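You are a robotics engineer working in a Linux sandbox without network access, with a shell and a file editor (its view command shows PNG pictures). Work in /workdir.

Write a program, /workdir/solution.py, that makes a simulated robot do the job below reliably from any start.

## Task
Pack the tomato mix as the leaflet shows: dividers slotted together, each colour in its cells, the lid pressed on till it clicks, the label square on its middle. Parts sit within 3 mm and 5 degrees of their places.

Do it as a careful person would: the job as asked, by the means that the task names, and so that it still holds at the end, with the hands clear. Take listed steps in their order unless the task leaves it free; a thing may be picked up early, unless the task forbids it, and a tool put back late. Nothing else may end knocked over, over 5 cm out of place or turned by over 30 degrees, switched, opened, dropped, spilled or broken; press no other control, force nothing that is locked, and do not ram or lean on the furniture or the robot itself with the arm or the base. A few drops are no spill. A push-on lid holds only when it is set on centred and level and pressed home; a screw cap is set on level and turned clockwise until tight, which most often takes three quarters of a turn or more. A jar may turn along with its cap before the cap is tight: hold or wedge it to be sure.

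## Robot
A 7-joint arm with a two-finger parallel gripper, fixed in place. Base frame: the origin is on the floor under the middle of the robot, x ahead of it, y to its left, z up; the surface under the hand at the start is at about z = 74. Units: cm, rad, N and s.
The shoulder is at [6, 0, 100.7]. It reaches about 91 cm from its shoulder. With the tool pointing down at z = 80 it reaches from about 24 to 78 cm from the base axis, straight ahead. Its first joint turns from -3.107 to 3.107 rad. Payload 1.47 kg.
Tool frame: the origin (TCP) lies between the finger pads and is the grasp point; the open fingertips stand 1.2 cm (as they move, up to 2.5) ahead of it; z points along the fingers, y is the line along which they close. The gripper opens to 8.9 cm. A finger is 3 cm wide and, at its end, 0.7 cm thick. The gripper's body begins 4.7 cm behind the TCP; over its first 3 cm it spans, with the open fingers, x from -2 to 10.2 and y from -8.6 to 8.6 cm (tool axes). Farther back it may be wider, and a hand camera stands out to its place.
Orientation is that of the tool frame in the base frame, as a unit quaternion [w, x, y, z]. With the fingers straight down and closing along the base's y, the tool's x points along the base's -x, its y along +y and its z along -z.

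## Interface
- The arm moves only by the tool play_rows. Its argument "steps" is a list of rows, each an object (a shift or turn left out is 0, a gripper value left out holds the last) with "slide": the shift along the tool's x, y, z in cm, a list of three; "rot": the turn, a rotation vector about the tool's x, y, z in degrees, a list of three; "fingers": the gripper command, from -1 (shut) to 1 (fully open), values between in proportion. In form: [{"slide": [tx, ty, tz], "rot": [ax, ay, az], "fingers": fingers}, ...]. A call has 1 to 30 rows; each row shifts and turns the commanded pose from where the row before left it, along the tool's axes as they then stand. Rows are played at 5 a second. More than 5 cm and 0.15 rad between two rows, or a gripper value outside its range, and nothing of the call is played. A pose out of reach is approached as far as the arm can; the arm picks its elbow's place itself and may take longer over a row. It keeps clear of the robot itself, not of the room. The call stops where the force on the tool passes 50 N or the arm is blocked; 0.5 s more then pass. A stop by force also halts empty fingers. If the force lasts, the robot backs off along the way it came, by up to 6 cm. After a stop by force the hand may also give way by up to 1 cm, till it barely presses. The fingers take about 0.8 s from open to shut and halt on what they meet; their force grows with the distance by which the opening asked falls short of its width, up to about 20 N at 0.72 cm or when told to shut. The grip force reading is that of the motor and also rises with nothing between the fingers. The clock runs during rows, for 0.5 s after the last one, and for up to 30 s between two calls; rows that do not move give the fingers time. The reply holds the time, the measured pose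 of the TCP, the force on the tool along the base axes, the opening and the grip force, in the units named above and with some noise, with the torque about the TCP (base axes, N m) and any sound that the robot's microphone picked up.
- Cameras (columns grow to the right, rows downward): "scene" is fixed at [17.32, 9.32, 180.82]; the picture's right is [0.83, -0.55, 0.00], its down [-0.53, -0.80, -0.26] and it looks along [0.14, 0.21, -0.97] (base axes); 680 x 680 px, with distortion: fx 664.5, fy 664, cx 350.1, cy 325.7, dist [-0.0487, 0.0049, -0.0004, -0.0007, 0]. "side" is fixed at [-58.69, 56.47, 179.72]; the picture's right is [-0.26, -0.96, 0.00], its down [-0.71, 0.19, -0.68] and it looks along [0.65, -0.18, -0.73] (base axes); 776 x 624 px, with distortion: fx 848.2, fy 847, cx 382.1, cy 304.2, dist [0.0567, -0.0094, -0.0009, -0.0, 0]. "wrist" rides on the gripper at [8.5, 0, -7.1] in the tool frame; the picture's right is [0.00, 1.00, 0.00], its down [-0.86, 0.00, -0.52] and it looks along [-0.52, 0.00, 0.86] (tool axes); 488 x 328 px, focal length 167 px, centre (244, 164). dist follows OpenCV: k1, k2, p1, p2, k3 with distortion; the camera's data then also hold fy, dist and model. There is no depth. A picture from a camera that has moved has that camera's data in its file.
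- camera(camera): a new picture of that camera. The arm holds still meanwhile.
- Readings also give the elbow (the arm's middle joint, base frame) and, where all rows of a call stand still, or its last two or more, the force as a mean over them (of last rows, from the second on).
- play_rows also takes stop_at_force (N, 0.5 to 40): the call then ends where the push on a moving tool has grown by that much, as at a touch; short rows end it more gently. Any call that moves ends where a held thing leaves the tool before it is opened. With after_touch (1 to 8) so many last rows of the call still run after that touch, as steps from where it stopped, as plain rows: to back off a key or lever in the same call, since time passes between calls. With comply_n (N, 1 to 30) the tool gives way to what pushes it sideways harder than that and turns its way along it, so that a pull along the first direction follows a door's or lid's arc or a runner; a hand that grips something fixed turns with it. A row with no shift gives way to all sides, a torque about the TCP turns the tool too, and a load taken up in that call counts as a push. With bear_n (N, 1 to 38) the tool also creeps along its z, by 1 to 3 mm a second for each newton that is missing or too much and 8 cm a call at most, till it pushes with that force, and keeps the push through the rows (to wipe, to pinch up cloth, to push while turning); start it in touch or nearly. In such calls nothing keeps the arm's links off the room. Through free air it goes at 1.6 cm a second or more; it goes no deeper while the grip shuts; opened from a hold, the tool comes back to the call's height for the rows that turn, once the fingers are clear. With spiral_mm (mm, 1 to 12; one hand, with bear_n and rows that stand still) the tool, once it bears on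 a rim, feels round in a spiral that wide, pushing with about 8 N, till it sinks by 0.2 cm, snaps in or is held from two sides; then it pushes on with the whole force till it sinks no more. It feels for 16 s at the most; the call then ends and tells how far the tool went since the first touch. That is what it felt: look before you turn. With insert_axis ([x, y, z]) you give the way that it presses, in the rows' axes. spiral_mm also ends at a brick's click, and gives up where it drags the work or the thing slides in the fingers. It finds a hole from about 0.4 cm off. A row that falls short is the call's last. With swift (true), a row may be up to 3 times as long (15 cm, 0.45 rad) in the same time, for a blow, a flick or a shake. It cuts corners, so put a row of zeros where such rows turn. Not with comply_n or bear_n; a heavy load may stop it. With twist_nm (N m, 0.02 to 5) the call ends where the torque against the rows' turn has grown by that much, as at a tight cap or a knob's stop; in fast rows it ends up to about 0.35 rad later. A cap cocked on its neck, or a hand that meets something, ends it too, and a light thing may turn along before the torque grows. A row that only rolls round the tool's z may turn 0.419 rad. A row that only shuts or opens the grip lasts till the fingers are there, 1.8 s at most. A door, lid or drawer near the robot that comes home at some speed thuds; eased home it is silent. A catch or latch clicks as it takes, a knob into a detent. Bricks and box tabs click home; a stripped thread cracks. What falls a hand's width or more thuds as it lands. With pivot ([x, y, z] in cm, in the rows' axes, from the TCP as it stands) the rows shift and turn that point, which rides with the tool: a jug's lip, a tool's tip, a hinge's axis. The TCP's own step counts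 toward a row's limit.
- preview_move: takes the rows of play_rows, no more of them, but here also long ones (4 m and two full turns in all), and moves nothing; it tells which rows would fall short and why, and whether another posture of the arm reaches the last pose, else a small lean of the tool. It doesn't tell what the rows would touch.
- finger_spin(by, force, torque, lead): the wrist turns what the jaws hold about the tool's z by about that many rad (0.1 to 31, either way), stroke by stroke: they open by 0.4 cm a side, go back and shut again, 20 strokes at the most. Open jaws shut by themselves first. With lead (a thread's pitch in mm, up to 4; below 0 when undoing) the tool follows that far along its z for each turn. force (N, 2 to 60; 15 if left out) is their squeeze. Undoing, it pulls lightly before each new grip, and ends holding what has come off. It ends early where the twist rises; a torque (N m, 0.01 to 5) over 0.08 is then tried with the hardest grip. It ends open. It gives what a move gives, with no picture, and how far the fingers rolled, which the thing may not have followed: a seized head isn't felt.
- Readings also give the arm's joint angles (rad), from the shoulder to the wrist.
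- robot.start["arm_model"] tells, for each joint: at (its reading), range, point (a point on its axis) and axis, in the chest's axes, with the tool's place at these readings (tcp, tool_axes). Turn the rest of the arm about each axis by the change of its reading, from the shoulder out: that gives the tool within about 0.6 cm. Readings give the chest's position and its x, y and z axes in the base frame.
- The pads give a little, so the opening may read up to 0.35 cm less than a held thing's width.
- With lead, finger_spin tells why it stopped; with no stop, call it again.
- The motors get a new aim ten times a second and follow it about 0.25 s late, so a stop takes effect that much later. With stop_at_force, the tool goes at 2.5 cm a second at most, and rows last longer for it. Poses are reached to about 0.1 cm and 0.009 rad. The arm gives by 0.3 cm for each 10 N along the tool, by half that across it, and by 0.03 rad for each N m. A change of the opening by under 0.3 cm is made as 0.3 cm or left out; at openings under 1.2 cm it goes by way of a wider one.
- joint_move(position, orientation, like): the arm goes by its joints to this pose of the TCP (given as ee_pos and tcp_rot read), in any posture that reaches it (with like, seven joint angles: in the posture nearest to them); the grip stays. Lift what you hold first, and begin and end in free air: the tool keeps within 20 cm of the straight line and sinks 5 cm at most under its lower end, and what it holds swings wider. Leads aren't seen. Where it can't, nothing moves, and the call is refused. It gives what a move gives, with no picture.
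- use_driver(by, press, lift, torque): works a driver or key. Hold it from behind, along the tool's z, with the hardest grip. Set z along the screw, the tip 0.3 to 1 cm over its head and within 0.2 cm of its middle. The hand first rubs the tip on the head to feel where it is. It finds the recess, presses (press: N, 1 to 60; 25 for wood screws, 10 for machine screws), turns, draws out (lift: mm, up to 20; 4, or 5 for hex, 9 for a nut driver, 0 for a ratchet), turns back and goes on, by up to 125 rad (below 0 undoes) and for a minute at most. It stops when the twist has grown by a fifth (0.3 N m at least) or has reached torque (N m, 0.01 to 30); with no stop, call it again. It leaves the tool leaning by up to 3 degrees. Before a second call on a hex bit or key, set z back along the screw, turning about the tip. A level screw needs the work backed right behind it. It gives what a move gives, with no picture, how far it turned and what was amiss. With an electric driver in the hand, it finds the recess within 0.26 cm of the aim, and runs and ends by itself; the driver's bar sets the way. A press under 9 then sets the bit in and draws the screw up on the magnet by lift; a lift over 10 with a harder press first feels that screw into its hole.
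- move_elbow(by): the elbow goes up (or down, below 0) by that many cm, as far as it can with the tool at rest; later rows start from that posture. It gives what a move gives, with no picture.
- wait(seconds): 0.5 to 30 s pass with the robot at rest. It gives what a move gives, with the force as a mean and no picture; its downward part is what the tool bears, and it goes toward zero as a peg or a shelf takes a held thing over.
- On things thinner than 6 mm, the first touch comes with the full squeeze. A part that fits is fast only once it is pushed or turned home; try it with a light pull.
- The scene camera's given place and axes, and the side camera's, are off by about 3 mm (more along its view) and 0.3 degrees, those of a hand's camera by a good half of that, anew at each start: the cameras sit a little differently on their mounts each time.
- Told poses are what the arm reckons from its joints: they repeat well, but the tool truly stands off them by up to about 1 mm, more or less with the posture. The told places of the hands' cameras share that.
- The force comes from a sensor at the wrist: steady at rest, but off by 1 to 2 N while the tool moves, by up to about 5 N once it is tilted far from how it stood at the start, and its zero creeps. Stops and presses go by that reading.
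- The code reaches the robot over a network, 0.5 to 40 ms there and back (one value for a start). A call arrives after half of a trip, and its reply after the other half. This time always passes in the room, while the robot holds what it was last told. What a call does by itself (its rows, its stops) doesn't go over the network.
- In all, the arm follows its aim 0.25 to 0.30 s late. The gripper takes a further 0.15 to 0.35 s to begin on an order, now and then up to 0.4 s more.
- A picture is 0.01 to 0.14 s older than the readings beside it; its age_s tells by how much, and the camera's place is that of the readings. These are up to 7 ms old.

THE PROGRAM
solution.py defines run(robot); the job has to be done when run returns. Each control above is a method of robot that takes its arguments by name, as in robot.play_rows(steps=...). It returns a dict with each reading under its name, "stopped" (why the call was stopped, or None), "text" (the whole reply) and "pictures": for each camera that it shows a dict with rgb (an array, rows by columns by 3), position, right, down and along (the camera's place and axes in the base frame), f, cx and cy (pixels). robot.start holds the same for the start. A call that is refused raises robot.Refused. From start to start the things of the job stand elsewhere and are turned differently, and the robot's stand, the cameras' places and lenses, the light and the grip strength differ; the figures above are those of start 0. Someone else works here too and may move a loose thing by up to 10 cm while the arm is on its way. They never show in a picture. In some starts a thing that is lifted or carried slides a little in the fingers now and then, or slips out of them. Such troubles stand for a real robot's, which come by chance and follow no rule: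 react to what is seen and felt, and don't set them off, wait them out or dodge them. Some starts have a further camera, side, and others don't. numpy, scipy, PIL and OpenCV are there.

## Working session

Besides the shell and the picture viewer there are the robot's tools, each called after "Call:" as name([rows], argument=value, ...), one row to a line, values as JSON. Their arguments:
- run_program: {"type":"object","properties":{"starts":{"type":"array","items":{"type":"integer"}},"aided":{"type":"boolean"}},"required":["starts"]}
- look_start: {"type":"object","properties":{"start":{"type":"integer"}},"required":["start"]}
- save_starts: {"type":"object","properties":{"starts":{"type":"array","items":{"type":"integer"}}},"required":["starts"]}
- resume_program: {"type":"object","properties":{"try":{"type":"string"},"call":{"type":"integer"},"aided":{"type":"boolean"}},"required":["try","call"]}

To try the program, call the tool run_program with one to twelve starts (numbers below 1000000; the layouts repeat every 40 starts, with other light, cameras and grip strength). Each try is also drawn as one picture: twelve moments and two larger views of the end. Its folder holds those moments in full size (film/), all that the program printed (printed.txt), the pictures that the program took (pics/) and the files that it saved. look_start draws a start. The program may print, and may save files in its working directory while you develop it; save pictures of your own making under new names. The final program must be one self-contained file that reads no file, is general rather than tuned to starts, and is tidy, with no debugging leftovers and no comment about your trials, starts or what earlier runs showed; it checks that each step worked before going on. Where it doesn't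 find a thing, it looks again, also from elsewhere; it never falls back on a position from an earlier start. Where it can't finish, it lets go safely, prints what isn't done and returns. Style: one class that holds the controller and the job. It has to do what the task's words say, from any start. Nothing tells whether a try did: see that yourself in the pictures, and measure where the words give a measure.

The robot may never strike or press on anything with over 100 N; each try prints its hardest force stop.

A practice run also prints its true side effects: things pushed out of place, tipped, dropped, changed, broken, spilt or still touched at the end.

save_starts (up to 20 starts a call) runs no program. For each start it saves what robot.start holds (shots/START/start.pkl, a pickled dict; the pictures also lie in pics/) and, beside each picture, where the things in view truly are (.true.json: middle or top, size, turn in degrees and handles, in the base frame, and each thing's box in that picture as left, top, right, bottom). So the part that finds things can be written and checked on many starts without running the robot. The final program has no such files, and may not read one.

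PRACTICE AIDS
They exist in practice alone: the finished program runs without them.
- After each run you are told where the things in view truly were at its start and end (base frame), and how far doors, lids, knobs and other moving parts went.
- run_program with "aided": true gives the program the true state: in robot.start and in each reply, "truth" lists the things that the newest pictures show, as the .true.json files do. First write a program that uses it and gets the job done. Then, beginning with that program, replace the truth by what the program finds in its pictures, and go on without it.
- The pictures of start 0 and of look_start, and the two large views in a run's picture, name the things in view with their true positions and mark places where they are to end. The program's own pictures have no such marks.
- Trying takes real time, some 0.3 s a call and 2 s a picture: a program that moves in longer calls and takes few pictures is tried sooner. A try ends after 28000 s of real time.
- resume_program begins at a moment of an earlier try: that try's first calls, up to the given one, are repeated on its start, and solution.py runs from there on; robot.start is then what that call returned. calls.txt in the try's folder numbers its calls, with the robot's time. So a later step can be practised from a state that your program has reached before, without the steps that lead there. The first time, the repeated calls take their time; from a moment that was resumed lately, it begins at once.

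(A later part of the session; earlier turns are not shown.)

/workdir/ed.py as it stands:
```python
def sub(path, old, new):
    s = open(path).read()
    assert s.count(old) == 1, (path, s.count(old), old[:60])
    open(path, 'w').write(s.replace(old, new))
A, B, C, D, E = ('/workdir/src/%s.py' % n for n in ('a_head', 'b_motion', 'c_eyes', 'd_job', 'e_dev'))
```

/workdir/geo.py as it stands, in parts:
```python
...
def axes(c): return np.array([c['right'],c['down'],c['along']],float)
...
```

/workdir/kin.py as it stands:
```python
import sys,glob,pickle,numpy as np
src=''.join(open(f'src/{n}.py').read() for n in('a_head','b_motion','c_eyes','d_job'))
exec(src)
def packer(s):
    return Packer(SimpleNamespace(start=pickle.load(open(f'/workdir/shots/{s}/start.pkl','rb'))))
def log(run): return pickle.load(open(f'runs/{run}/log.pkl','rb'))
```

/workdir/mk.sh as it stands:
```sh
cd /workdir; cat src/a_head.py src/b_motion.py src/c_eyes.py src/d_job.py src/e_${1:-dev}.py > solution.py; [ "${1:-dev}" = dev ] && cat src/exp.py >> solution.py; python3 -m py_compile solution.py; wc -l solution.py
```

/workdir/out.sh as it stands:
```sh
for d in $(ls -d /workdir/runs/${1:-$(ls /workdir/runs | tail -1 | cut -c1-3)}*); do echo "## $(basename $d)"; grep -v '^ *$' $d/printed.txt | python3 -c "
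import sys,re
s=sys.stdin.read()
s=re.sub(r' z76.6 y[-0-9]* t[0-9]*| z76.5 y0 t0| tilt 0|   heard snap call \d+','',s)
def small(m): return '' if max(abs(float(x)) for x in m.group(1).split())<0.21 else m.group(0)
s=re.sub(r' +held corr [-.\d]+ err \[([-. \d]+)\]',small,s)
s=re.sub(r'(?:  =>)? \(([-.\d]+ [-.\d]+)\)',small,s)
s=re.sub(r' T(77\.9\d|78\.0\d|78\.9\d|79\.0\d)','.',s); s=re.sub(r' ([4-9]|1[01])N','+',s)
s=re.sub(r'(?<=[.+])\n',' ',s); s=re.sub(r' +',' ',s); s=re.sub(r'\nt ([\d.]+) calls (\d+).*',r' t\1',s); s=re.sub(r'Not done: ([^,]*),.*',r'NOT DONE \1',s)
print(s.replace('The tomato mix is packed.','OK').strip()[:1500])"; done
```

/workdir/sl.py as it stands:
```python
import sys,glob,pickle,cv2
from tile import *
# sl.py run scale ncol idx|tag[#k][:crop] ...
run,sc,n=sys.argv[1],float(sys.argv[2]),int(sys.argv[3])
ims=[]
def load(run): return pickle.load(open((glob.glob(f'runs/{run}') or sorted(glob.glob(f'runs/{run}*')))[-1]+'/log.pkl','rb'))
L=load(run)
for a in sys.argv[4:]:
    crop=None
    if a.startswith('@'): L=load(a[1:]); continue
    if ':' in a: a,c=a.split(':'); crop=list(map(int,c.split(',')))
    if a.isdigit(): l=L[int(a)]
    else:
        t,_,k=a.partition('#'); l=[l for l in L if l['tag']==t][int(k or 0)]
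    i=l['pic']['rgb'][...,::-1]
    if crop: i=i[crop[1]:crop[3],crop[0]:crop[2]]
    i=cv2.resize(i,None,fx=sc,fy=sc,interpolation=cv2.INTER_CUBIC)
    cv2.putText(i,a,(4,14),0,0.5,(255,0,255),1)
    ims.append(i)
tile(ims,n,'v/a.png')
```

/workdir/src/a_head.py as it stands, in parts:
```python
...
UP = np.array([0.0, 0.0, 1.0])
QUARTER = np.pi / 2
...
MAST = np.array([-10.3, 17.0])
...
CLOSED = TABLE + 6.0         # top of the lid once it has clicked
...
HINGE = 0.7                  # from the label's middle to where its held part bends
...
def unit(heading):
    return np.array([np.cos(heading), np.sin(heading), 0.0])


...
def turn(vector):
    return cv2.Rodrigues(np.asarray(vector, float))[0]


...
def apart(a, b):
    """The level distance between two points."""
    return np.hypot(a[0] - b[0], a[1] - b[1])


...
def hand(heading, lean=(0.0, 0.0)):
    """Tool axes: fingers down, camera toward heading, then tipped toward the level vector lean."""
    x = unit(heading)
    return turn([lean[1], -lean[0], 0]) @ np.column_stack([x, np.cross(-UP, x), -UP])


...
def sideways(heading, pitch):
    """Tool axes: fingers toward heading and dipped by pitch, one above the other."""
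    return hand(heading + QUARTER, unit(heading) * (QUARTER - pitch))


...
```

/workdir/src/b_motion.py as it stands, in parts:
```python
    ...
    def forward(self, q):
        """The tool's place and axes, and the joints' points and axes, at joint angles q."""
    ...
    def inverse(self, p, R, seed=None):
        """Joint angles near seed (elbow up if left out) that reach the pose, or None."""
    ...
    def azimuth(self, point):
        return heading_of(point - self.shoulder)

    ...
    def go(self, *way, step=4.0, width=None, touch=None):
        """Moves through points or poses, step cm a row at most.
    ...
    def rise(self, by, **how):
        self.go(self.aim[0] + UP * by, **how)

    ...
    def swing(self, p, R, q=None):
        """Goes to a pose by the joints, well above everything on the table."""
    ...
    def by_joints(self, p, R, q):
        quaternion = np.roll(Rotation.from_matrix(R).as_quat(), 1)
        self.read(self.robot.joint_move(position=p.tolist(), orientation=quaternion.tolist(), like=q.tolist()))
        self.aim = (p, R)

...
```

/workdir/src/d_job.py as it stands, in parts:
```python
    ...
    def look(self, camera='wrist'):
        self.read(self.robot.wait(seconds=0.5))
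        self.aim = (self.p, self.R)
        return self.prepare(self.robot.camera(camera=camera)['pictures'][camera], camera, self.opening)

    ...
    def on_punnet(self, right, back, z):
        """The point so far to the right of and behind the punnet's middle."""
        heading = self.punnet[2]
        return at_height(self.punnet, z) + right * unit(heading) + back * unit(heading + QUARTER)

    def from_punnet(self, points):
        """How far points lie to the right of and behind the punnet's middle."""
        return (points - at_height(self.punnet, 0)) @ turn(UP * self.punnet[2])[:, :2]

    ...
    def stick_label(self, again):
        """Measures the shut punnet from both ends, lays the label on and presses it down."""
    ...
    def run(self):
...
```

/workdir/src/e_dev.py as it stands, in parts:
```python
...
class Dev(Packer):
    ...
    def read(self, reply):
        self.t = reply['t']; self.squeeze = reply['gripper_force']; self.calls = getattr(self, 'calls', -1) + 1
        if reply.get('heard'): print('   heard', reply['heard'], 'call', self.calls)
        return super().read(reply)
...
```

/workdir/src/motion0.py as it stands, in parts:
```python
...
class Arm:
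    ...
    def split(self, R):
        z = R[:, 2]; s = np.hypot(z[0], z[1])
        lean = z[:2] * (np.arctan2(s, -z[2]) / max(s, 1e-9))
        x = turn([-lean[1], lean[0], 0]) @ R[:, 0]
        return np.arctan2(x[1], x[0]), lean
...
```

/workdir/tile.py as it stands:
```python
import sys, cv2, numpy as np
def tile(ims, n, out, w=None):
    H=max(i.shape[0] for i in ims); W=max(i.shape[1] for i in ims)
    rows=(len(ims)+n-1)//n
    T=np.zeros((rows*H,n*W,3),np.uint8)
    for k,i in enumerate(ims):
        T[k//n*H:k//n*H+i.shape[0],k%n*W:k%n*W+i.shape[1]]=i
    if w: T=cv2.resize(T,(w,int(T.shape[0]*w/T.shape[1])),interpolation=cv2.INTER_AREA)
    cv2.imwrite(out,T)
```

```bash
cd /workdir; sh out.sh
```

```text
## 042_start17
.. .. .. .. ++++++++ lid r 78 lean 30 w 6.8 False+ o4.60 rest_lid touch 1.09 lid r 57 lean 0 w 6.8 True 27N o5.20 T78.45. label skew 0 pitch 30 [ 1. 0.1 0.8 2.4 -1.8 0.8 0.8] [-0.02 0.08 0.1 ] bent [0.03 0.04] true [0.04 0.53] punnet [ 0.04 -0.03] true [ 0.04 -0.03] seen [0.02 0.1 ] => label (-0.00 0.14 z80.0 y0 t0) lid (0.00 0.00 z79.0 y0 t0)
OK t 461.5 calls 348 [0, 43, 67, 91, 115, 133, 151, 169, 187, 205, 223, 241, 259, 296]
## 042_start19
tilt 1.. .. .. .. ++ (-0.11 0.21)++++++ lid r 55 lean 0 w 6.8 True+ o4.53 held corr 0.00 err [-0.03 -0.08 0.22] T78.15
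 label skew 0 pitch 20 [ 1.1 0.4 -0. 2.7 0.6 -1.2 -1.6] [0.07 0.02 0.1 ]label: it found no way there; nothing moved
 MISHAP at call 302 log 50 [38.7 35.5 94. ] [ 1.2 0.2 -0. 2.7 0.6 -1.1 -1.7]
 seen None => label (-4.70 -3.39 z86.6 y2 t99) lid (0.00 0.00 z79.0 y0 t0)
label: it is nowhere to be seen
 MISHAP at call 326 log 57 [ 38.9 26. 108.7] [ 0.4 -0.6 0.2 2.4 0.2 0.8 -0.2]
 seen None => label (-5.20 -4.09 z86.5 y18 t108) lid (0.00 0.00 z79.0 y0 t0)
label: it is nowhere to be seen
 MISHAP at call 351 log 64 [ 39. 26. 108.8] [ 0.4 -0.6 0.2 2.4 0.2 0.8 -0.2]
 seen None => label (-5.11 -4.09 z86.6 y24 t112) lid (0.00 0.00 z79.0 y0 t0)
label: it is nowhere to be seen
 MISHAP at call 376 log 71 [ 38.8 26.2 108.8] [ 0.4 -0.6 0.2 2.4 0.2 0.8 -0.2]
Not done: label t524.6
## 042_start20
.. .. .. .. ++++++++ lid r 81 lean 30 w 6.8 False+ o4.60 rest_lid touch 1.03 lid r 52 lean 0 w 6.8 True 22N o5.21 T78.10
 label skew 0 pitch 20 [ 1.4 0.8 0.8 1.7 -1.9 1.5 0.7] [-0.05 -0.09 0.1 ] bent [0.15 0.51] true [0.12 0.55] punnet [0.03 0.01] true [-0.02 0.12] seen [-0.12 0.29] => label (-0.14 0.00 z80.0 y0 t0) lid (0.00 0.00 z79.0 y0 t0)
OK t 489.2 calls 346 [0, 43, 67, 91, 116, 134, 152, 170, 188, 206, 224, 242, 260, 294]
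## 042_start21
T77.87. tilt 1.. .. .. +++++ (0.29 0.08)+++ lid r 69 lean 0 w 6.8 True+ o4.64. label skew 0 pitch 20 [ 1.5 0.6 -0. 1.7 -1. 1.6 0.8] [0.05 0.11 0.1 ] bent [0.17 0.01] true [0.04 0.38] punnet [ 0.06 -0.01] true [-0.05 -0.12] seen [-0.14 0.22] => label (-0.10 0.30 z80.0 y0 t0) lid (0.00 0.00 z79.0 y0 t0)
OK t 453.7 calls 331 [0, 43, 67, 91, 115, 133, 151, 169, 187, 205, 223, 241, 259, 279]
## 042_start22
tilt 1.. .. .. .. ++++++++ lid r 68 lean 0 w 6.8 True+ o4.68. label skew 0 pitch 20 [ 1.6 0.6 -0. 1.7 -1.8 0.8 0.7] [-0.03 0.07 0.1 ] bent [0.08 0.1 ] true [0.07 0.42] punnet [0.02 0.07] true [ 0.07 -0.01] seen [-0.01 0. ] => label (0.00 0.00 z80.0 y-1 t0) lid (0.00 0.00 z79.0 y0 t0)
OK t 455.1 calls 331 [0, 43, 67, 91, 115, 133, 151, 169, 187, 205, 223, 241, 259, 279]
## 042_start23
.. .. .. => (0.00 0.00 z76.5 y1 t0)
.. ++++++++ lid r 71 lean 0 w 6.8 True+ o4.61. label skew 0 pitch 20 [ 1.6 0. -0. 2.6 -2.3 0.8 1.2] [ 0.07 -0.05 0.1 ] bent [0.16 0.13] true [0.08 0.53] punnet [0.07 0.01] true [0.01 0.03] seen [-0.04 0.15] => label (-0.14 -0.00 z80.0 y0 t0) lid (0.00 0.00 z79.0 y0 t0)
OK t 442.1 calls 331 [0, 43, 67, 91, 115, 133, 151, 169, 187, 205, 223, 241, 259, 279]
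## 042_start24
.. .. .. .. ++++++ (-0.21 -0.06)++ (-0.27 -0.13)
 lid r 63 lean 0 w 6.8 True+ o4.64. label skew 0 pitch 30 [ 2.1 -0.2 -0.4 2.7 -2.1 0.6 0.9] [-0.1 0.05 0.1 ] bent [0.18 0.07] true [0.14 0.51] punnet [0.03 0.01] true [0.07 0.01] seen [-0.04 -0.03] => label (-0.21 0.07 z80.0 y0 t0) lid (0.00 0.00 z79.0 y0 t0)
OK t 446.2 calls 331 [0, 43, 67, 91, 115, 133, 151, 169, 187, 205, 223, 241, 259, 279]
## 042_start25
tilt 1.. tilt 1.. .. .. +++++ (0.25 -0.06)+++ lid r 72 lean 10 w 6.8 True+ o4.61. label skew 0 pitch 20 [ 1.4 0.7 0.4 2.1 0.7 -1.1 -2. ] [-0.06 0.02 0.1 ] bent [-0.14 0.03] true [-0.17 0.4 ] punnet [ 0. -0.02] true [-0.03 -0.02] seen [-0. 0.17] => label (0.14 0.14 z80.0 y0 t0) lid (0.00 0.00 z79.0 y0 t0)
OK t 458.1 calls 332 [0, 43, 67, 91, 115, 133, 151, 169, 187, 205, 223, 241, 259, 280]
## 042_start26
long divider: it is nowhere to be seen
 MISHAP at call 39 log 12 [ 19.4 39.8 108.8] [ 0.9 -0.6 0.2 2.4 0.2 0.8 -0.2]
long divider: it is nowhere to be seen
 MISHAP at call 61 log 18 [ 19.5 39.7 108.7] [ 0.9 -0.6 0.2 2.4 0.2 0.8 -0.2]
long divider: it is nowhere to be seen
 MISHAP at call 86 log 25 [71.2 27.9 84.9] [ 0.6 1.1 -0.1 0.8 -0.4 1.3 1.7]
long divider: it is nowhere to be seen
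 MISHAP at call 108 log 31 [ 19.5 39.7 108.8] [ 1. -0.6 0.2 2.4 0.2 0.8 -0.2]
NOT DONE long divider
## 042_start27
tilt 1.. .. .. .. ++++ (-0.30 -0.26)+ (0.06 -0.36)++ (-0.21 -0.07)+ (-0.20 -0.34)
 lid r 74 lean 10 w 6.8 True+ o4.63 T78.12
 label skew 0 pitch 20 [ 1.4 0.6 0.4 1.9 -2. 0.9 0.8] [-0.07 -0.03 0.1 ] bent [0.11 0.08] true [0.16 0.46] punnet [0.05 0.06] true [0.09 0.1 ] seen [0.01 0.33] => label (-0.07 0.07 z80.0 y0 t0) lid (0.00 0.00 z79.0 y0 t0)
OK t 452.8 calls 331 [0, 43, 67, 91, 115, 133, 151, 169, 187, 205, 223, 241, 259, 279]
## 042_start28
.. .. .. .. +++++ (0.00 -0.22)+++ lid r 79 lean 20 w 7.6 False+ o4.90 rest_lid touch 0.99 lid r 47 lean 0 w 6.8 True 23N o5.18 tilt 1. label skew 0 pitch 20 [ 1.5 0.8 0.8 1.6 -1.6 1.8 0.8] [ 0. -0.01 0.1 ] bent [-0.09 0.06] true [-0.12 0.54] punnet [-0. -0.01] true [ 0.02 -0.03] seen [-0.15 1.24] => label (-0.20 1.20 z80.0 y-1 t0) lid (0.00 0.00 z79.0 y0 t0)
label: it is not square on the middle of the lid
 MISHAP at call 351 log 56 [38.8 28.4 89. ] [ 0.9 -0. -0.2 2.3 0. 0.9 -0.1]
 seen [-0.16 1.25] => label (-0.20 1.20 z80.0 y-1 t0) lid (0.00 0.00 z79.0 y0 t0)
 seen [-0.12 1.32] => label (-0.13 1.13 z80.0 y-1 t0) lid (0.00 0.00 z79.0 y0 t0)
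label: it is not square on the middle of the lid
 MISHAP at call 372 log 58 [38.8 28.4 88.9] [ 1. -0. -0.2 2.3 -0. 0.9 -0.1]
 seen [-0.15 1.32] => label (-0.13 1.13 z80.0 y-1 t0) lid (0.00 0.00 z79.0 y0 t0)
 seen [-0.15 1.33] => label (-0.13 1.13 z80.0 y-1 t0) lid (0.00 0.00 z79.0 y0 t0)
label: it is not square on the middle of the lid
 MISHAP at call 393 log 60 [38.8 28.4 89. ] [ 1. -0. -0.3 2.3 -0. 0.9 -0.1]
 seen [-0.12 1.33] => label (-0.13 1.13 z80.0 y-1 t0) lid (0.00 0.00 z79.0 y0 t0)
 seen [-0.14 1.31] => label (-0.13 1.13 z80.0 y-1 t0) lid (0.00 0.00 z79.0 y0 t0)
label: it is not square on the middle of the lid
 MISHAP at call 414 log 62 [38.8 28.4 88.9] [ 1. -0. -0.3 2.3 0. 0.9 -0.1]
Not done: label t543.4
## 042_start6
.. .. tilt 1.. => (-0.00 -0.14 z76.5 y-1 t0)
.. ++++++++ lid r 64 lean 0 w 6.8 True+ o4.56 T78.14
 label skew 0 pitch 20 [ 1.6 0.6 -0. 2.3 0.3 -1. -1.6] [ 0.12 -0.01 0.1 ] bent [0.08 0.07] true [-0.08 0.39] punnet [0.09 0.04] true [-0.08 -0.04] seen [0. 0.13] => label (0.00 0.14 z80.0 y0 t0) lid (0.00 0.00 z79.0 y0 t0)
OK t 446.7 calls 331 [0, 43, 67, 91, 115, 133, 151, 169, 187, 205, 223, 241, 259, 279]
```

```bash
cd /workdir; python3 - <<'E'
import pickle
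L=pickle.load(open('runs/042_start28/log.pkl','rb'))
print([(i,l['tag'],l['call']) for i,l in enumerate(L)][48:58])
E
cat > src/exp.py <<'E'
RESUME = ('042_start28', 299)
def experiment(j):
    def lay(hinge, axes):
        def pose(back, height, pitch, width=0.0, right=0.0):
            R = turn(UP * j.punnet[2]) @ turn([-np.radians(pitch), 0, 0]) @ axes.T
            return j.on_punnet(right, back - HINGE, CLOSED + height) - R @ hinge + R[:, 1] * width / 2, R
        def see(name):
            r = j.robot.camera(camera='wrist'); j.calls += 1; t = [t for t in r['truth'] if t['name'] == 'tomato label']
            j.log.append(dict(j.log[-1], tag='see', pic=r['pictures']['wrist']))
            print(name, j.from_punnet(j.p - j.aim[0] + j.on_punnet(0, 0, 0)).round(2), round(j.p[2] - j.aim[0][2], 2), r['ft_force'], j.opening, t and (j.from_punnet(np.array(t[0]['centre'])).round(2), t[0]['centre'][2], t[0]['foot_top_z'], t[0]['yaw'] - np.degrees(j.punnet[2]).round(), t[0]['tilt']))
        j.swing(*pose(0, 11, 90))
        j.go(pose(1.6, 3, 65)); see('above')
        j.go(pose(0.65, 1.8, 65), pose(0.1, 0.8, 70), step=.6); j.look(); see('0.8')
        j.go(pose(0.1, 0.8, 70), step=0.3)
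        j.go(pose(0, 0.2, 90), pose(0, 0.2, 100), step=0.6); see('100')
        for width in (0.6, 1.2, 1.8):
            j.go(pose(0, 0.2, 100, width), width=width); see(width)
        j.go(pose(0, -0.25, 100, 1.8), step=0.15); see('pressed')
        j.go(pose(0, 0.2, 100, 1.8), pose(-1.6, 0.2, 100, 1.8), step=0.3); see('off')
        j.rise(3.0, step=1.0); see('up')
    j.lay_label = lay
    j.stick_label(False)
E
sh mk.sh
```

```text
[(48, 'close_punnet', 293), (49, 'stick_label', 302), (50, 'stick_label', 305), (51, 'close_in', 308), (52, 'take_label', 312), (53, 'take_label', 322), (54, 'lay_label', 327), (55, 'label_on_lid', 351), (56, 'label_on_lid', 356), (57, 'label_on_lid', 372)]
1300 solution.py
```

Call:
resume_program(try="042_start28", call=299, aided=true)

```text
start 28: the program ran to its end; ended at 433 s after 30 calls; force stops 0; side effects: mix label is still touched; picture: runs/043_start28/film.png
truly, at the start (base frame, cm): long divider middle [58.6, 8.2, 76.1], turned -42.0 degrees; short divider middle [50.6, -0.7, 76.1], turned -42.0 degrees; short divider middle [53.3, 2.2, 76.1], turned -42.0 degrees; short divider middle [55.9, 5.2, 76.1], turned -42.0 degrees; cocktail tomato middle [20.8, 42.3, 76.0], turned -128.0 degrees; cocktail tomato middle [23.8, 57.2, 76.0], turned -81.0 degrees; cocktail tomato middle [11.2, 41.2, 76.0], turned -34.0 degrees; cocktail tomato middle [25.0, 47.7, 76.0], turned 13.0 degrees; cocktail tomato middle [29.2, 53.0, 76.0], turned 60.0 degrees; cocktail tomato middle [15.4, 46.5, 76.0], turned 107.0 degrees; cocktail tomato middle [19.6, 51.9, 76.0], turned 154.0 degrees; cocktail tomato middle [16.6, 37.0, 76.0], turned -159.0 degrees; tomato label middle [8.0, 62.7, 81.0], turned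 -70.0 degrees; domed lid middle [82.1, 20.8, 75.0], turned -119.0 degrees; pulp tray middle [20.2, 47.1, 74.7], turned -38.0 degrees; narrow label dispenser middle [13.3, 64.6, 77.6], turned -70.0 degrees
truly, at the end (base frame, cm): long divider middle [40.9, 30.5, 76.5], turned -45.0 degrees; short divider middle [40.9, 30.6, 76.5], turned 45.0 degrees; short divider middle [37.5, 34.0, 76.5], turned 45.0 degrees; short divider middle [44.4, 27.1, 76.5], turned 45.0 degrees; cocktail tomato middle [34.2, 33.9, 76.6], turned -154.0 degrees; cocktail tomato middle [47.6, 27.1, 76.6], turned -106.0 degrees; cocktail tomato middle [37.4, 37.2, 76.6], turned -68.0 degrees; cocktail tomato middle [44.4, 23.7, 76.6], turned -10.0 degrees; cocktail tomato middle [40.9, 27.2, 76.6], turned 42.0 degrees; cocktail tomato middle [40.9, 33.9, 76.6], turned 76.0 degrees; cocktail tomato middle [44.3, 30.5, 76.6], turned 117.0 degrees; cocktail tomato middle [37.5, 30.5, 76.6], turned 172.0 degrees; tomato label middle [41.8, 31.3, 82.3], turned -45.0 degrees; domed lid middle [40.9, 30.5, 79.0], turned 135.0 degrees; cell punnet middle [40.9, 30.5, 76.6], turned -45.0 degrees; pulp tray middle [20.2, 47.1, 74.7], turned -38.0 degrees
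le "solution.py", line 1288, in see
    print(name, j.from_punnet(j.p - j.aim[0] + j.on_punnet(0, 0, 0)).round(2), round(j.p[2] - j.aim[0][2], 2), r['ft_force'], j.opening, t and (j.from_punnet(np.array(t[0]['centre'])).round(2), t[0]['centre'][2], t[0]['foot_top_z'], t[0]['yaw'] - np.degrees(j.punnet[2]).round(), t[0]['tilt']))
                                                                                                               ~^^^^^^^^^^^^
KeyError: 'ft_force'

t 433.3 calls 329 []
```

```bash
cd /workdir; grep -v '^ *$' runs/043*/printed.txt | cut -c1-220
```

```text
   label skew 0 pitch 20 [ 1.5  0.8  0.8  1.6 -1.6  1.8  0.8] [-0.02  0.01  0.1 ]Traceback (most recent call last):
  File "solution.py", line 1274, in run
    try: experiment(j) if robot.start['t'] > 5 or RESUME is None else j.run()
         ~~~~~~~~~~^^^
  File "solution.py", line 1300, in experiment
    j.stick_label(False)
    ~~~~~~~~~~~~~^^^^^^^
  File "solution.py", line 1154, in stick_label
    self.lay_label(*self.take_label())
    ~~~~~~~~~~~~~~^^^^^^^^^^^^^^^^^^^^
  File "solution.py", line 1290, in lay
    j.go(pose(1.6, 3, 65)); see('above')
                            ~~~^^^^^^^^^
  File "solution.py", line 1288, in see
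    print(name, j.from_punnet(j.p - j.aim[0] + j.on_punnet(0, 0, 0)).round(2), round(j.p[2] - j.aim[0][2], 2), r['ft_force'], j.opening, t and (j.from_punnet(np.array(t[0]['centre'])).round(2), t[0]['centre'][2], t[0]['f
                                                                                                               ~^^^^^^^^^^^^
KeyError: 'ft_force'
t 433.3 calls 329 []
```

```bash
cd /workdir; sed -i "s/r\['ft_force'\]/j.force/" src/exp.py; python3 - <<'E'
from ed import *
sub(E, "self.t = reply['t'];", "self.force = reply.get('ft_force'); self.t = reply['t'];")
E
sh mk.sh
```

```text
1300 solution.py
```

Call:
resume_program(try="042_start28", call=299, aided=true)

```text
start 28: the program ran to its end; ended at 474 s after 65 calls; force stops 0; side effects: none; picture: runs/044_start28/film.png
truly, at the start (base frame, cm): long divider middle [58.6, 8.2, 76.1], turned -42.0 degrees; short divider middle [50.6, -0.7, 76.1], turned -42.0 degrees; short divider middle [53.3, 2.2, 76.1], turned -42.0 degrees; short divider middle [55.9, 5.2, 76.1], turned -42.0 degrees; cocktail tomato middle [20.8, 42.3, 76.0], turned -128.0 degrees; cocktail tomato middle [23.8, 57.2, 76.0], turned -81.0 degrees; cocktail tomato middle [11.2, 41.2, 76.0], turned -34.0 degrees; cocktail tomato middle [25.0, 47.7, 76.0], turned 13.0 degrees; cocktail tomato middle [29.2, 53.0, 76.0], turned 60.0 degrees; cocktail tomato middle [15.4, 46.5, 76.0], turned 107.0 degrees; cocktail tomato middle [19.6, 51.9, 76.0], turned 154.0 degrees; cocktail tomato middle [16.6, 37.0, 76.0], turned -159.0 degrees; tomato label middle [8.0, 62.7, 81.0], turned -70.0 degrees; domed lid middle [82.1, 20.8, 75.0], turned -119.0 degrees; pulp tray middle [20.2, 47.1, 74.7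], turned -38.0 degrees; narrow label dispenser middle [13.3, 64.6, 77.6], turned -70.0 degrees
truly, at the end (base frame, cm): long divider middle [41.0, 30.6, 76.5], turned -45.0 degrees; short divider middle [41.0, 30.6, 76.5], turned 45.0 degrees; short divider middle [37.6, 34.0, 76.5], turned 45.0 degrees; short divider middle [44.5, 27.1, 76.5], turned 45.0 degrees; cocktail tomato middle [34.3, 33.9, 76.6], turned -154.0 degrees; cocktail tomato middle [47.7, 27.1, 76.6], turned -106.0 degrees; cocktail tomato middle [37.5, 37.2, 76.6], turned -68.0 degrees; cocktail tomato middle [44.5, 23.7, 76.6], turned -11.0 degrees; cocktail tomato middle [41.0, 27.2, 76.6], turned 42.0 degrees; cocktail tomato middle [41.0, 33.9, 76.6], turned 76.0 degrees; cocktail tomato middle [44.4, 30.6, 76.6], turned 117.0 degrees; cocktail tomato middle [37.7, 30.6, 76.6], turned 172.0 degrees; tomato label middle [41.2, 30.7, 80.0], turned -45.0 degrees; domed lid middle [41.1, 30.6, 79.0], turned 135.0 degrees; cell punnet middle [41.1, 30.6, 76.6], turned -45.0 degrees; pulp tray middle [20.2, 47.1, 74.7], turned -38.0 degrees
 -0.6, 2.1] 1.8 (array([0.09, 0.89]), 80.7, [80.0, 81.5], np.float64(0.0), 0)
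pressed [0.03 0.22] 0.4 [0.1, -0.2, 6.2] 1.84 (array([0.09, 0.89]), 80.7, [80.0, 81.4], np.float64(0.0), 0)
off [0.05 0.09] 0.04 [0.8, 1.2, 2.0] 1.84 (array([0.09, 0.18]), 80.1, [80.0, 80.1], np.float64(0.0), 0)
up [ 0.02 -0.04] -0.03 [-0.1, -0.2, -0.3] 1.8 (array([0.09, 0.18]), 80.1, [80.0, 80.1], np.float64(0.0), 0)
 seen [0.07 0.31]  => label (0.00 0.14 z80.0 y0 t0) lid (0.00 0.00 z79.0 y0 t0)
t 473.9 calls 364 []
```

```bash
cd /workdir; grep -v '^ *$' runs/044*/printed.txt | cut -c1-220
```

```text
   label skew 0 pitch 20 [ 1.5  0.8  0.8  1.6 -1.6  1.8  0.8] [-0.01  0.    0.1 ]above [-0.01  0.01] -0.03 [0.4, 0.8, 0.4] 0.04 (array([0.02, 1.25]), 82.2, [80.3, 84.1], np.float64(1.0), 66)
0.8 [0. 0.] 0.0 [0.6, 0.1, 0.7] 0.04 (array([0.16, 0.54]), 81.1, [80.0, 82.1], np.float64(-1.0), 18)
100 [0.03 0.01] 0.05 [-0.4, -0.3, 0.5] 0.04 (array([0.02, 0.68]), 80.7, [80.0, 81.4], np.float64(0.0), 0)
0.6 [0.04 0.02] -0.04 [-0.1, -0.4, 0.0] 0.61 (array([0.09, 0.89]), 80.7, [80.0, 81.5], np.float64(0.0), 0)
1.2 [ 0.02 -0.  ] 0.02 [-0.2, -0.2, 0.3] 1.19 (array([0.09, 0.89]), 80.7, [80.0, 81.5], np.float64(0.0), 0)
1.8 [0.02 0.03] 0.06 [-1.3, -0.6, 2.1] 1.8 (array([0.09, 0.89]), 80.7, [80.0, 81.5], np.float64(0.0), 0)
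pressed [0.03 0.22] 0.4 [0.1, -0.2, 6.2] 1.84 (array([0.09, 0.89]), 80.7, [80.0, 81.4], np.float64(0.0), 0)
off [0.05 0.09] 0.04 [0.8, 1.2, 2.0] 1.84 (array([0.09, 0.18]), 80.1, [80.0, 80.1], np.float64(0.0), 0)
up [ 0.02 -0.04] -0.03 [-0.1, -0.2, -0.3] 1.8 (array([0.09, 0.18]), 80.1, [80.0, 80.1], np.float64(0.0), 0)
 seen [0.07 0.31]  => label (0.00 0.14 z80.0 y0 t0) lid (0.00 0.00 z79.0 y0 t0)
t 473.9 calls 364 []
```

```bash
cd /workdir; sed -n 322,352p runs/042_start28/calls.txt | tr '\n' ';'; echo; sed -n 307,337p runs/042_start21/calls.txt | tr '\n' ';'; ls runs/042_start28/film runs/042_start28 | head -40; python3 sl.py 042_start28 2.0 2 54:130,60,370,260 55:130,60,370,260 && echo ok
```

```text
322 421.4 s camera;323 425.8 s joint_move;324 427.2 s play_rows;325 428.7 s play_rows;326 429.7 s wait;327 429.8 s camera;328 430.5 s play_rows;329 432.8 s play_rows;330 434.1 s play_rows;331 435.4 s play_rows;332 436.7 s play_rows;333 438.0 s play_rows;334 440.1 s play_rows;335 441.5 s play_rows;336 442.8 s play_rows;337 448.4 s play_rows;338 450.1 s play_rows;339 451.4 s play_rows;340 452.1 s play_rows;341 452.9 s play_rows;342 454.7 s play_rows;343 456.0 s play_rows;344 456.7 s play_rows;345 457.6 s play_rows;346 459.5 s play_rows;347 460.7 s play_rows;348 461.4 s play_rows;349 464.8 s play_rows;350 465.8 s wait;351 465.8 s camera;352 466.6 s play_rows;
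307 417.0 s camera;308 417.8 s play_rows;309 420.2 s play_rows;310 421.7 s play_rows;311 423.0 s play_rows;312 424.3 s play_rows;313 426.4 s play_rows;314 428.5 s play_rows;315 429.9 s play_rows;316 431.1 s play_rows;317 436.6 s play_rows;318 438.5 s play_rows;319 439.7 s play_rows;320 440.4 s play_rows;321 441.2 s play_rows;322 443.0 s play_rows;323 444.1 s play_rows;324 444.9 s play_rows;325 445.7 s play_rows;326 447.4 s play_rows;327 448.5 s play_rows;328 449.3 s play_rows;329 452.7 s play_rows;330 453.7 s wait;331 453.7 s camera;runs/042_start28:
calls.txt
film
film.png
log.pkl
pics
printed.txt
solution.py

runs/042_start28/film:
00_0s.png
01_18s.png
02_42s.png
03_76s.png
04_106s.png
05_133s.png
06_168s.png
07_209s.png
08_261s.png
09_359s.png
10_448s.png
11_543s.png
ok
```

View /workdir/v/a.png

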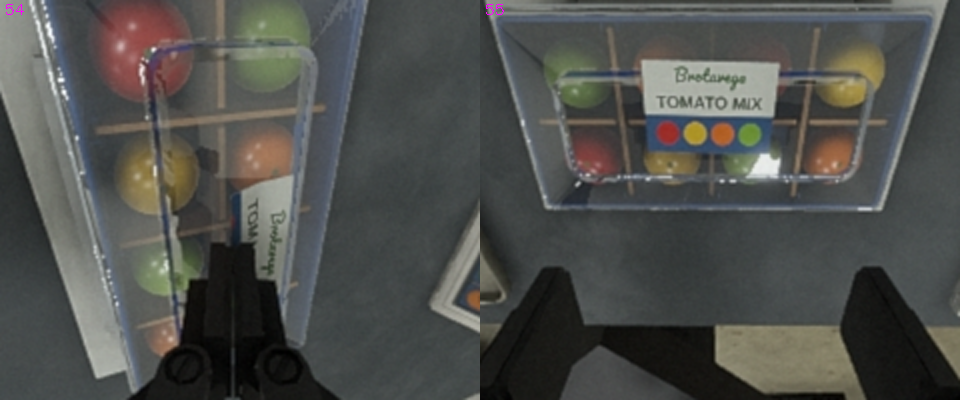

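```bash
cd /workdir; cat > src/exp.py <<'E'
RESUME = ('042_start28', 299)
def experiment(j):
    def lay(hinge, axes):
        def pose(back, height, pitch, width=0.0, right=0.0):
            R = turn(UP * j.punnet[2]) @ turn([-np.radians(pitch), 0, 0]) @ axes.T
            return j.on_punnet(right, back - HINGE, CLOSED + height) - R @ hinge + R[:, 1] * width / 2, R
        def see(name):
            r = j.robot.camera(camera='wrist'); j.calls += 1; t = [t for t in r['truth'] if t['name'] == 'tomato label']
            print(name, round(j.p[2] - j.aim[0][2], 2), j.force, t and (j.from_punnet(np.array(t[0]['centre'])).round(2), t[0]['centre'][2], t[0]['foot_top_z'], t[0]['tilt']))
        j.swing(*pose(0, 11, 90))
        j.go(pose(1.6, 3, 65)); see('above')
        j.go(pose(0.65, 1.8, 65), pose(0.1, 0.8, 70), step=.6); see('0.8')
        for h in (0.6, 0.5, 0.4, 0.3, 0.2, 0.1, 0.0, -0.1):
            j.go(pose(0, h, 100), step=0.6); see(h)
            j.go(pose(0, h, 100, right=-.4), step=0.3); see('   shifted')
            j.go(pose(0, h, 100), step=0.3)
        raise ValueError
    j.lay_label = lay
    j.stick_label(False)
E
sh mk.sh
```

```text
1297 solution.py
```

Call:
resume_program(try="042_start28", call=299, aided=true)

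```text
start 28: the program ran to its end; ended at 459 s after 72 calls; force stops 0; side effects: mix label is still touched; picture: runs/045_start28/film.png
truly, at the start (base frame, cm): long divider middle [58.6, 8.2, 76.1], turned -42.0 degrees; short divider middle [50.6, -0.7, 76.1], turned -42.0 degrees; short divider middle [53.3, 2.2, 76.1], turned -42.0 degrees; short divider middle [55.9, 5.2, 76.1], turned -42.0 degrees; cocktail tomato middle [20.8, 42.3, 76.0], turned -128.0 degrees; cocktail tomato middle [23.8, 57.2, 76.0], turned -81.0 degrees; cocktail tomato middle [11.2, 41.2, 76.0], turned -34.0 degrees; cocktail tomato middle [25.0, 47.7, 76.0], turned 13.0 degrees; cocktail tomato middle [29.2, 53.0, 76.0], turned 60.0 degrees; cocktail tomato middle [15.4, 46.5, 76.0], turned 107.0 degrees; cocktail tomato middle [19.6, 51.9, 76.0], turned 154.0 degrees; cocktail tomato middle [16.6, 37.0, 76.0], turned -159.0 degrees; tomato label middle [8.0, 62.7, 81.0], turned -70.0 degrees; domed lid middle [82.1, 20.8, 75.0], turned -119.0 degrees; pulp tray middle [20.2, 47.1, 74.7], turned -38.0 degrees; narrow label dispenser middle [13.3, 64.6, 77.6], turned -70.0 degrees
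truly, at the end (base frame, cm): long divider middle [41.0, 30.6, 76.5], turned -45.0 degrees; short divider middle [41.0, 30.6, 76.5], turned 45.0 degrees; short divider middle [37.6, 34.0, 76.5], turned 45.0 degrees; short divider middle [44.5, 27.1, 76.5], turned 45.0 degrees; cocktail tomato middle [34.3, 33.9, 76.6], turned -154.0 degrees; cocktail tomato middle [47.7, 27.1, 76.6], turned -106.0 degrees; cocktail tomato middle [37.5, 37.2, 76.6], turned -68.0 degrees; cocktail tomato middle [44.4, 23.8, 76.6], turned -10.0 degrees; cocktail tomato middle [41.0, 27.2, 76.6], turned 42.0 degrees; cocktail tomato middle [41.0, 33.9, 76.6], turned 76.0 degrees; cocktail tomato middle [44.4, 30.6, 76.6], turned 117.0 degrees; cocktail tomato middle [37.6, 30.5, 76.6], turned 172.0 degrees; tomato label middle [41.3, 31.1, 80.7], turned -45.0 degrees; domed lid middle [41.0, 30.6, 79.0], turned 135.0 degrees; cell punnet middle [41.0, 30.6, 76.6], turned -45.0 degrees; pulp tray middle [20.2, 47.1, 74.7], turned -38.0 degrees
], 0)
Traceback (most recent call last):
  File "solution.py", line 1274, in run
    try: experiment(j) if robot.start['t'] > 5 or RESUME is None else j.run()
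         ~~~~~~~~~~^^^
  File "solution.py", line 1297, in experiment
    j.stick_label(False)
    ~~~~~~~~~~~~~^^^^^^^
  File "solution.py", line 1154, in stick_label
    self.lay_label(*self.take_label())
    ~~~~~~~~~~~~~~^^^^^^^^^^^^^^^^^^^^
  File "solution.py", line 1295, in lay
    raise ValueError
ValueError

t 458.6 calls 371 []
```

```bash
cd /workdir; grep -v '^ *$' runs/045*/printed.txt | cut -c1-220 | head -19
```

```text
   label skew 0 pitch 20 [ 1.5  0.8  0.8  1.6 -1.6  1.8  0.8] [-0.01 -0.03  0.1 ]above 0.03 [0.6, 0.3, 0.5] (array([0.16, 1.25]), 82.2, [80.3, 84.2], 66)
0.8 0.02 [0.3, 0.7, 0.7] (array([0.16, 0.54]), 81.0, [80.0, 82.0], 22)
0.6 0.06 [0.0, -0.1, 0.3] (array([0.23, 0.61]), 80.9, [80.0, 81.9], 17)
   shifted -0.04 [0.3, -0.4, 0.3] (array([-0.19,  0.62]), 80.9, [80.0, 81.8], 12)
0.5 0.02 [0.1, -0.4, 0.4] (array([0.23, 0.61]), 80.8, [80.0, 81.7], 9)
   shifted 0.02 [0.3, -0.4, 0.5] (array([-0.26,  0.69]), 80.9, [80.0, 81.8], 10)
0.4 0.06 [0.0, 0.3, 0.2] (array([0.16, 0.69]), 80.8, [80.0, 81.6], 7)
   shifted 0.06 [0.1, -0.3, 0.3] (array([-0.19,  0.62]), 80.8, [80.0, 81.6], 7)
0.3 0.06 [-0.8, 0.5, 1.0] (array([0.16, 0.69]), 80.7, [80.0, 81.5], 2)
   shifted 0.02 [0.7, -0.7, 0.2] (array([-0.12,  0.69]), 80.7, [80.0, 81.5], 0)
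0.2 0.11 [-1.0, 2.0, 1.3] (array([0.02, 0.69]), 80.7, [80.0, 81.5], 0)
   shifted 0.07 [1.2, -1.3, 2.5] (array([-0.12,  0.69]), 80.7, [80.0, 81.5], 0)
0.1 0.09 [-0.7, 0.1, 2.8] (array([0.02, 0.69]), 80.7, [80.0, 81.5], 0)
   shifted 0.09 [0.6, -1.6, 3.0] (array([-0.12,  0.69]), 80.7, [80.0, 81.5], 0)
0.0 0.06 [-0.4, 0.8, 1.9] (array([0.02, 0.69]), 80.7, [80.0, 81.5], 0)
   shifted 0.04 [1.8, -2.1, 2.5] (array([-0.19,  0.76]), 80.7, [80.0, 81.5], 0)
-0.1 0.14 [-0.9, -0.3, 2.3] (array([0.02, 0.69]), 80.7, [80.0, 81.5], 0)
   shifted 0.1 [1.4, -2.4, 1.8] (array([-0.19,  0.76]), 80.7, [80.0, 81.5], 0)
Traceback (most recent call last):
```

```bash
cd /workdir; head -8 runs/038_start6/printed.txt | cut -c1-150; cat > t14.py <<'E'
from kin import *
def path(name,P,q0,p,R):
    q1=P.inverse(p,R); out=[]; p0=P.forward(q0)[0]
    X=[P.forward(q0+(q1-q0)*t) for t in np.linspace(0,1,21)]
    d=p-p0
    dev=max(np.linalg.norm(x[0]-p0-np.clip((x[0]-p0)@d/(d@d),0,1)*d) for x in X)
    print(name.ljust(14),q1.round(2),'dev %.1f zmin %.1f'%(dev,min(x[0][2] for x in X)),'wrist-sh %.1f'%min(np.linalg.norm(x[2][5]-P.shoulder) for x in X),'mast %.1f'%min(apart(j,MAST) for x in X for j in x[2]),'len %.1f'%np.linalg.norm(d),'dq',(q1-q0).round(2))
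def case(run,q0):
    P=packer(int(run.split('start')[1])); L=log(run); l=[l for l in L if l['tag']=='take_label'][1]
    P.punnet=l['punnet']; return P,P.inverse(l['p'],l['R'],q0)
P,q0=case('036_start6',[1.609,0.438,-0.009,2.353,0.321,-0.883,-1.684]); h=P.punnet[2]
for name, z, pitch, b in (('as before', 16, 65, -1), ('higher', 22, 65, -1), ('pitch 80', 16, 80, -1), ('pitch 50', 16, 50, -1), ('OK farther', 16, 65, 8),('f5', 16, 65, 5), ('low', 10, 65, -1), ('OK vertical', 12, 90, 0)):
    path(name,P,q0,P.on_punnet(0, b, CLOSED + z), sideways(h + QUARTER, np.radians(pitch)))
P,q0=case('036_start4',[1.5,1.1,.8,1.2,-2,1.6,.4]); h=P.punnet[2]
path('4',P,q0,P.on_punnet(0, -1.8, CLOSED + 16.4), sideways(h + QUARTER, np.radians(65)))
P,q0=case('042_start19',[1.2,.2,0,2.7,.6,-1.1,-1.7]); h=P.punnet[2]; p=P.on_punnet(0, -.7, CLOSED + 13.7)
path('19',P,q0,p, sideways(h + QUARTER, np.radians(90)))
path('19b',P,q0,P.shoulder + 55 * unit(P.azimuth(p)), hand(P.azimuth(p) + QUARTER))
E
python3 t14.py
```

```text
[11.71 61.08 94.06] [ 1.609  0.438 -0.009  2.353  0.321 -0.883 -1.684]
f1 refused it found no way there; nothing moved
f3 refused it found no way there; nothing moved
f5 refused it found no way there; nothing moved
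low refused it found no way there; nothing moved
vertical ok [ 0.96  0.05 -0.04  2.13  0.    0.97 -1.44]
   back ok [ 1.6   0.44  0.    2.35  0.33 -0.88 -1.7 ]
[ 1.56  0.2  -0.02  2.51  0.42 -0.65 -1.72] 397.0
as before      [ 0.94 -0.28  0.    2.51 -0.15  0.48 -1.3 ] dev 4.7 zmin 94.1 wrist-sh 32.2 mast 15.7 len 32.7 dq [-0.67 -0.72  0.01  0.16 -0.47  1.36  0.39]
higher         [ 0.95 -0.36  0.    2.4  -0.11  0.67 -1.33] dev 5.4 zmin 94.1 wrist-sh 35.3 mast 15.7 len 33.6 dq [-0.66 -0.79  0.01  0.05 -0.44  1.55  0.36]
pitch 80       [ 0.94 -0.14  0.    2.27 -0.04  0.84 -1.39] dev 6.2 zmin 93.2 wrist-sh 36.6 mast 15.7 len 32.7 dq [-0.67 -0.58  0.01 -0.08 -0.36  1.72  0.29]
pitch 50       [ 0.86 -0.33  0.    2.7  -0.59  0.09 -0.92] dev 3.6 zmin 94.1 wrist-sh 27.1 mast 15.7 len 32.7 dq [-0.75 -0.77  0.01  0.34 -0.91  0.97  0.77]
OK farther     [ 0.91  0.02 -0.    2.21 -0.12  0.49 -1.35] dev 5.4 zmin 93.8 wrist-sh 36.6 mast 15.7 len 33.5 dq [-0.7  -0.42  0.01 -0.14 -0.44  1.37  0.34]
f5             [ 0.92 -0.08  0.    2.32 -0.13  0.48 -1.33] dev 5.1 zmin 94.0 wrist-sh 36.6 mast 15.7 len 33.0 dq [-0.69 -0.52  0.01 -0.04 -0.45  1.36  0.36]
low            [ 0.92 -0.15  0.    2.59 -0.22  0.28 -1.23] dev 4.1 zmin 90.0 wrist-sh 30.1 mast 15.7 len 32.9 dq [-0.69 -0.59  0.01  0.24 -0.54  1.16  0.46]
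OK vertical    [ 0.92  0.05 -0.    2.12 -0.    0.97 -1.43] dev 7.4 zmin 89.6 wrist-sh 36.6 mast 15.7 len 32.7 dq [-0.69 -0.39  0.01 -0.23 -0.32  1.85  0.26]
4              [ 1.08 -0.27  0.    2.49 -0.25  0.52 -1.09] dev 3.6 zmin 92.2 wrist-sh 32.9 mast 17.4 len 45.5 dq [-0.45 -1.34 -0.8   1.29  1.77 -1.1  -1.52]
19             [ 0.07 -0.23 -0.    2.37 -0.    1.   -1.5 ] dev 9.7 zmin 89.7 wrist-sh 25.6 mast 20.0 len 33.4 dq [-1.08 -0.47  0.   -0.37 -0.64  2.09  0.17]
19b            [ 0.07  0.25 -0.    1.61 -0.    1.28 -1.57] dev 14.7 zmin 90.7 wrist-sh 25.6 mast 21.9 len 39.2 dq [-1.08  0.01  0.   -1.14 -0.64  2.38  0.1 ]
```

```bash
cd /workdir; cat > src/exp.py <<'E'
RESUME = ('042_start19', 302)
def experiment(j):
    h = j.punnet[2]; p0, R0, q0 = j.p, j.R, j.q
    print(p0, q0)
    def tryit(name, q):
        p, R = j.forward(q)[:2]
        try:
            j.by_joints(p, R, q); print(name, 'ok', j.q.round(2), j.p.round(0)); return True
        except Exception as e:
            print(name, 'refused', q.round(2), p.round(0)); return False
    q1 = j.inverse(j.on_punnet(0, -.7, CLOSED + 13.7), sideways(h + QUARTER, QUARTER))
    for t in np.arange(1, 9) / 8: tryit(t, q0 + (q1 - q0) * t)
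    for t in (0, .125, .25, .375, .5):
        if tryit('back %s' % t, q0 + (q1 - q0) * t): break
E
sh mk.sh
```

```text
1292 solution.py
```

Call:
resume_program(try="042_start19", call=302, aided=true)

```text
start 19: the program ran to its end; ended at 424 s after 13 calls; force stops 0; side effects: mix label is still touched; picture: runs/046_start19/film.png
truly, at the start (base frame, cm): long divider middle [46.0, -28.0, 76.1], turned -95.0 degrees; short divider middle [34.0, -27.0, 76.1], turned -95.0 degrees; short divider middle [38.0, -27.3, 76.1], turned -95.0 degrees; short divider middle [42.0, -27.7, 76.1], turned -95.0 degrees; cocktail tomato middle [38.1, 21.8, 76.0], turned -177.0 degrees; cocktail tomato middle [51.3, 29.4, 76.0], turned -130.0 degrees; cocktail tomato middle [30.9, 28.2, 76.0], turned -83.0 degrees; cocktail tomato middle [44.9, 22.2, 76.0], turned -36.0 degrees; cocktail tomato middle [51.7, 22.6, 76.0], turned 11.0 degrees; cocktail tomato middle [37.7, 28.6, 76.0], turned 58.0 degrees; cocktail tomato middle [44.5, 29.0, 76.0], turned 105.0 degrees; cocktail tomato middle [31.3, 21.4, 76.0], turned 152.0 degrees; tomato label middle [45.7, 39.7, 81.0], turned -59.0 degrees; domed lid middle [56.1, -23.9, 75.0], turned -88.0 degrees; narrow label dispenser middle [50.6, 42.6, 77.6], turned -59.0 degrees; pulp tray middle [41.3, 25.4, 74.7], turned -87.0 degrees
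truly, at the end (base frame, cm): long divider middle [45.7, 2.7, 76.5], turned 90.0 degrees; short divider middle [45.7, 7.5, 76.5], turned 0.0 degrees; short divider middle [45.6, 2.6, 76.5], turned 0.0 degrees; short divider middle [45.7, -2.2, 76.5], turned 0.0 degrees; cocktail tomato middle [43.3, 9.9, 76.6], turned 140.0 degrees; cocktail tomato middle [48.1, -4.5, 76.6], turned -163.0 degrees; cocktail tomato middle [48.1, 9.9, 76.6], turned -133.0 degrees; cocktail tomato middle [43.0, -4.5, 76.6], turned -75.0 degrees; cocktail tomato middle [43.2, 0.2, 76.6], turned -13.0 degrees; cocktail tomato middle [48.1, 4.9, 76.6], turned 15.0 degrees; cocktail tomato middle [48.1, 0.2, 76.6], turned 76.0 degrees; cocktail tomato middle [43.4, 5.0, 76.6], turned 104.0 degrees; tomato label middle [50.8, 28.3, 87.0], turned -69.0 degrees; domed lid middle [45.6, 2.6, 79.0], turned 90.0 degrees; pulp tray middle [41.3, 25.4, 74.7], turned -87.0 degrees; narrow label dispenser middle [50.7, 42.6, 77.6], turned -59.0 degrees
  2.42  0.08  0.73 -1.52] [48. 10. 92.]
1.0 ok [ 0.07 -0.23 -0.01  2.38  0.    1.   -1.51] [45.  3. 94.]
back 0 refused [ 1.15  0.24 -0.    2.75  0.65 -1.09 -1.67] [39. 35. 94.]
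back 0.125 refused [ 1.02  0.18 -0.    2.7   0.57 -0.83 -1.65] [42. 35. 92.]
back 0.25 refused [ 0.88  0.12 -0.    2.65  0.48 -0.57 -1.63] [45. 33. 91.]
back 0.375 refused [ 0.75  0.06 -0.    2.61  0.4  -0.31 -1.61] [48. 30. 90.]
back 0.5 ok [ 0.39  0.    0.23  2.56  0.34 -0.04 -1.6 ] [49. 27. 90.]
t 424.4 calls 311 []
```

```bash
cd /workdir; grep -v '^ *$' runs/046*/printed.txt | cut -c1-220 | head -19
```

```text
[38.74 35.45 94.02] [ 1.154  0.237 -0.005  2.747  0.646 -1.094 -1.67 ]
0.125 ok [ 1.06  0.18 -0.05  2.7   0.56 -0.83 -1.64] [42. 35. 92.]
0.25 ok [ 0.97  0.12 -0.09  2.66  0.47 -0.57 -1.6 ] [45. 33. 91.]
0.375 ok [ 0.87  0.06 -0.14  2.61  0.37 -0.3  -1.58] [48. 30. 90.]
0.5 ok [ 0.79  0.   -0.18  2.57  0.34 -0.05 -1.6 ] [49. 27. 90.]
0.625 ok [ 0.49 -0.06 -0.02  2.52  0.22  0.21 -1.55] [50. 22. 90.]
0.75 ok [ 0.42 -0.12 -0.08  2.47  0.15  0.47 -1.53] [50. 16. 91.]
0.875 ok [ 0.23 -0.17 -0.03  2.42  0.08  0.73 -1.52] [48. 10. 92.]
1.0 ok [ 0.07 -0.23 -0.01  2.38  0.    1.   -1.51] [45.  3. 94.]
back 0 refused [ 1.15  0.24 -0.    2.75  0.65 -1.09 -1.67] [39. 35. 94.]
back 0.125 refused [ 1.02  0.18 -0.    2.7   0.57 -0.83 -1.65] [42. 35. 92.]
back 0.25 refused [ 0.88  0.12 -0.    2.65  0.48 -0.57 -1.63] [45. 33. 91.]
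back 0.375 refused [ 0.75  0.06 -0.    2.61  0.4  -0.31 -1.61] [48. 30. 90.]
back 0.5 ok [ 0.39  0.    0.23  2.56  0.34 -0.04 -1.6 ] [49. 27. 90.]
t 424.4 calls 311 []
```

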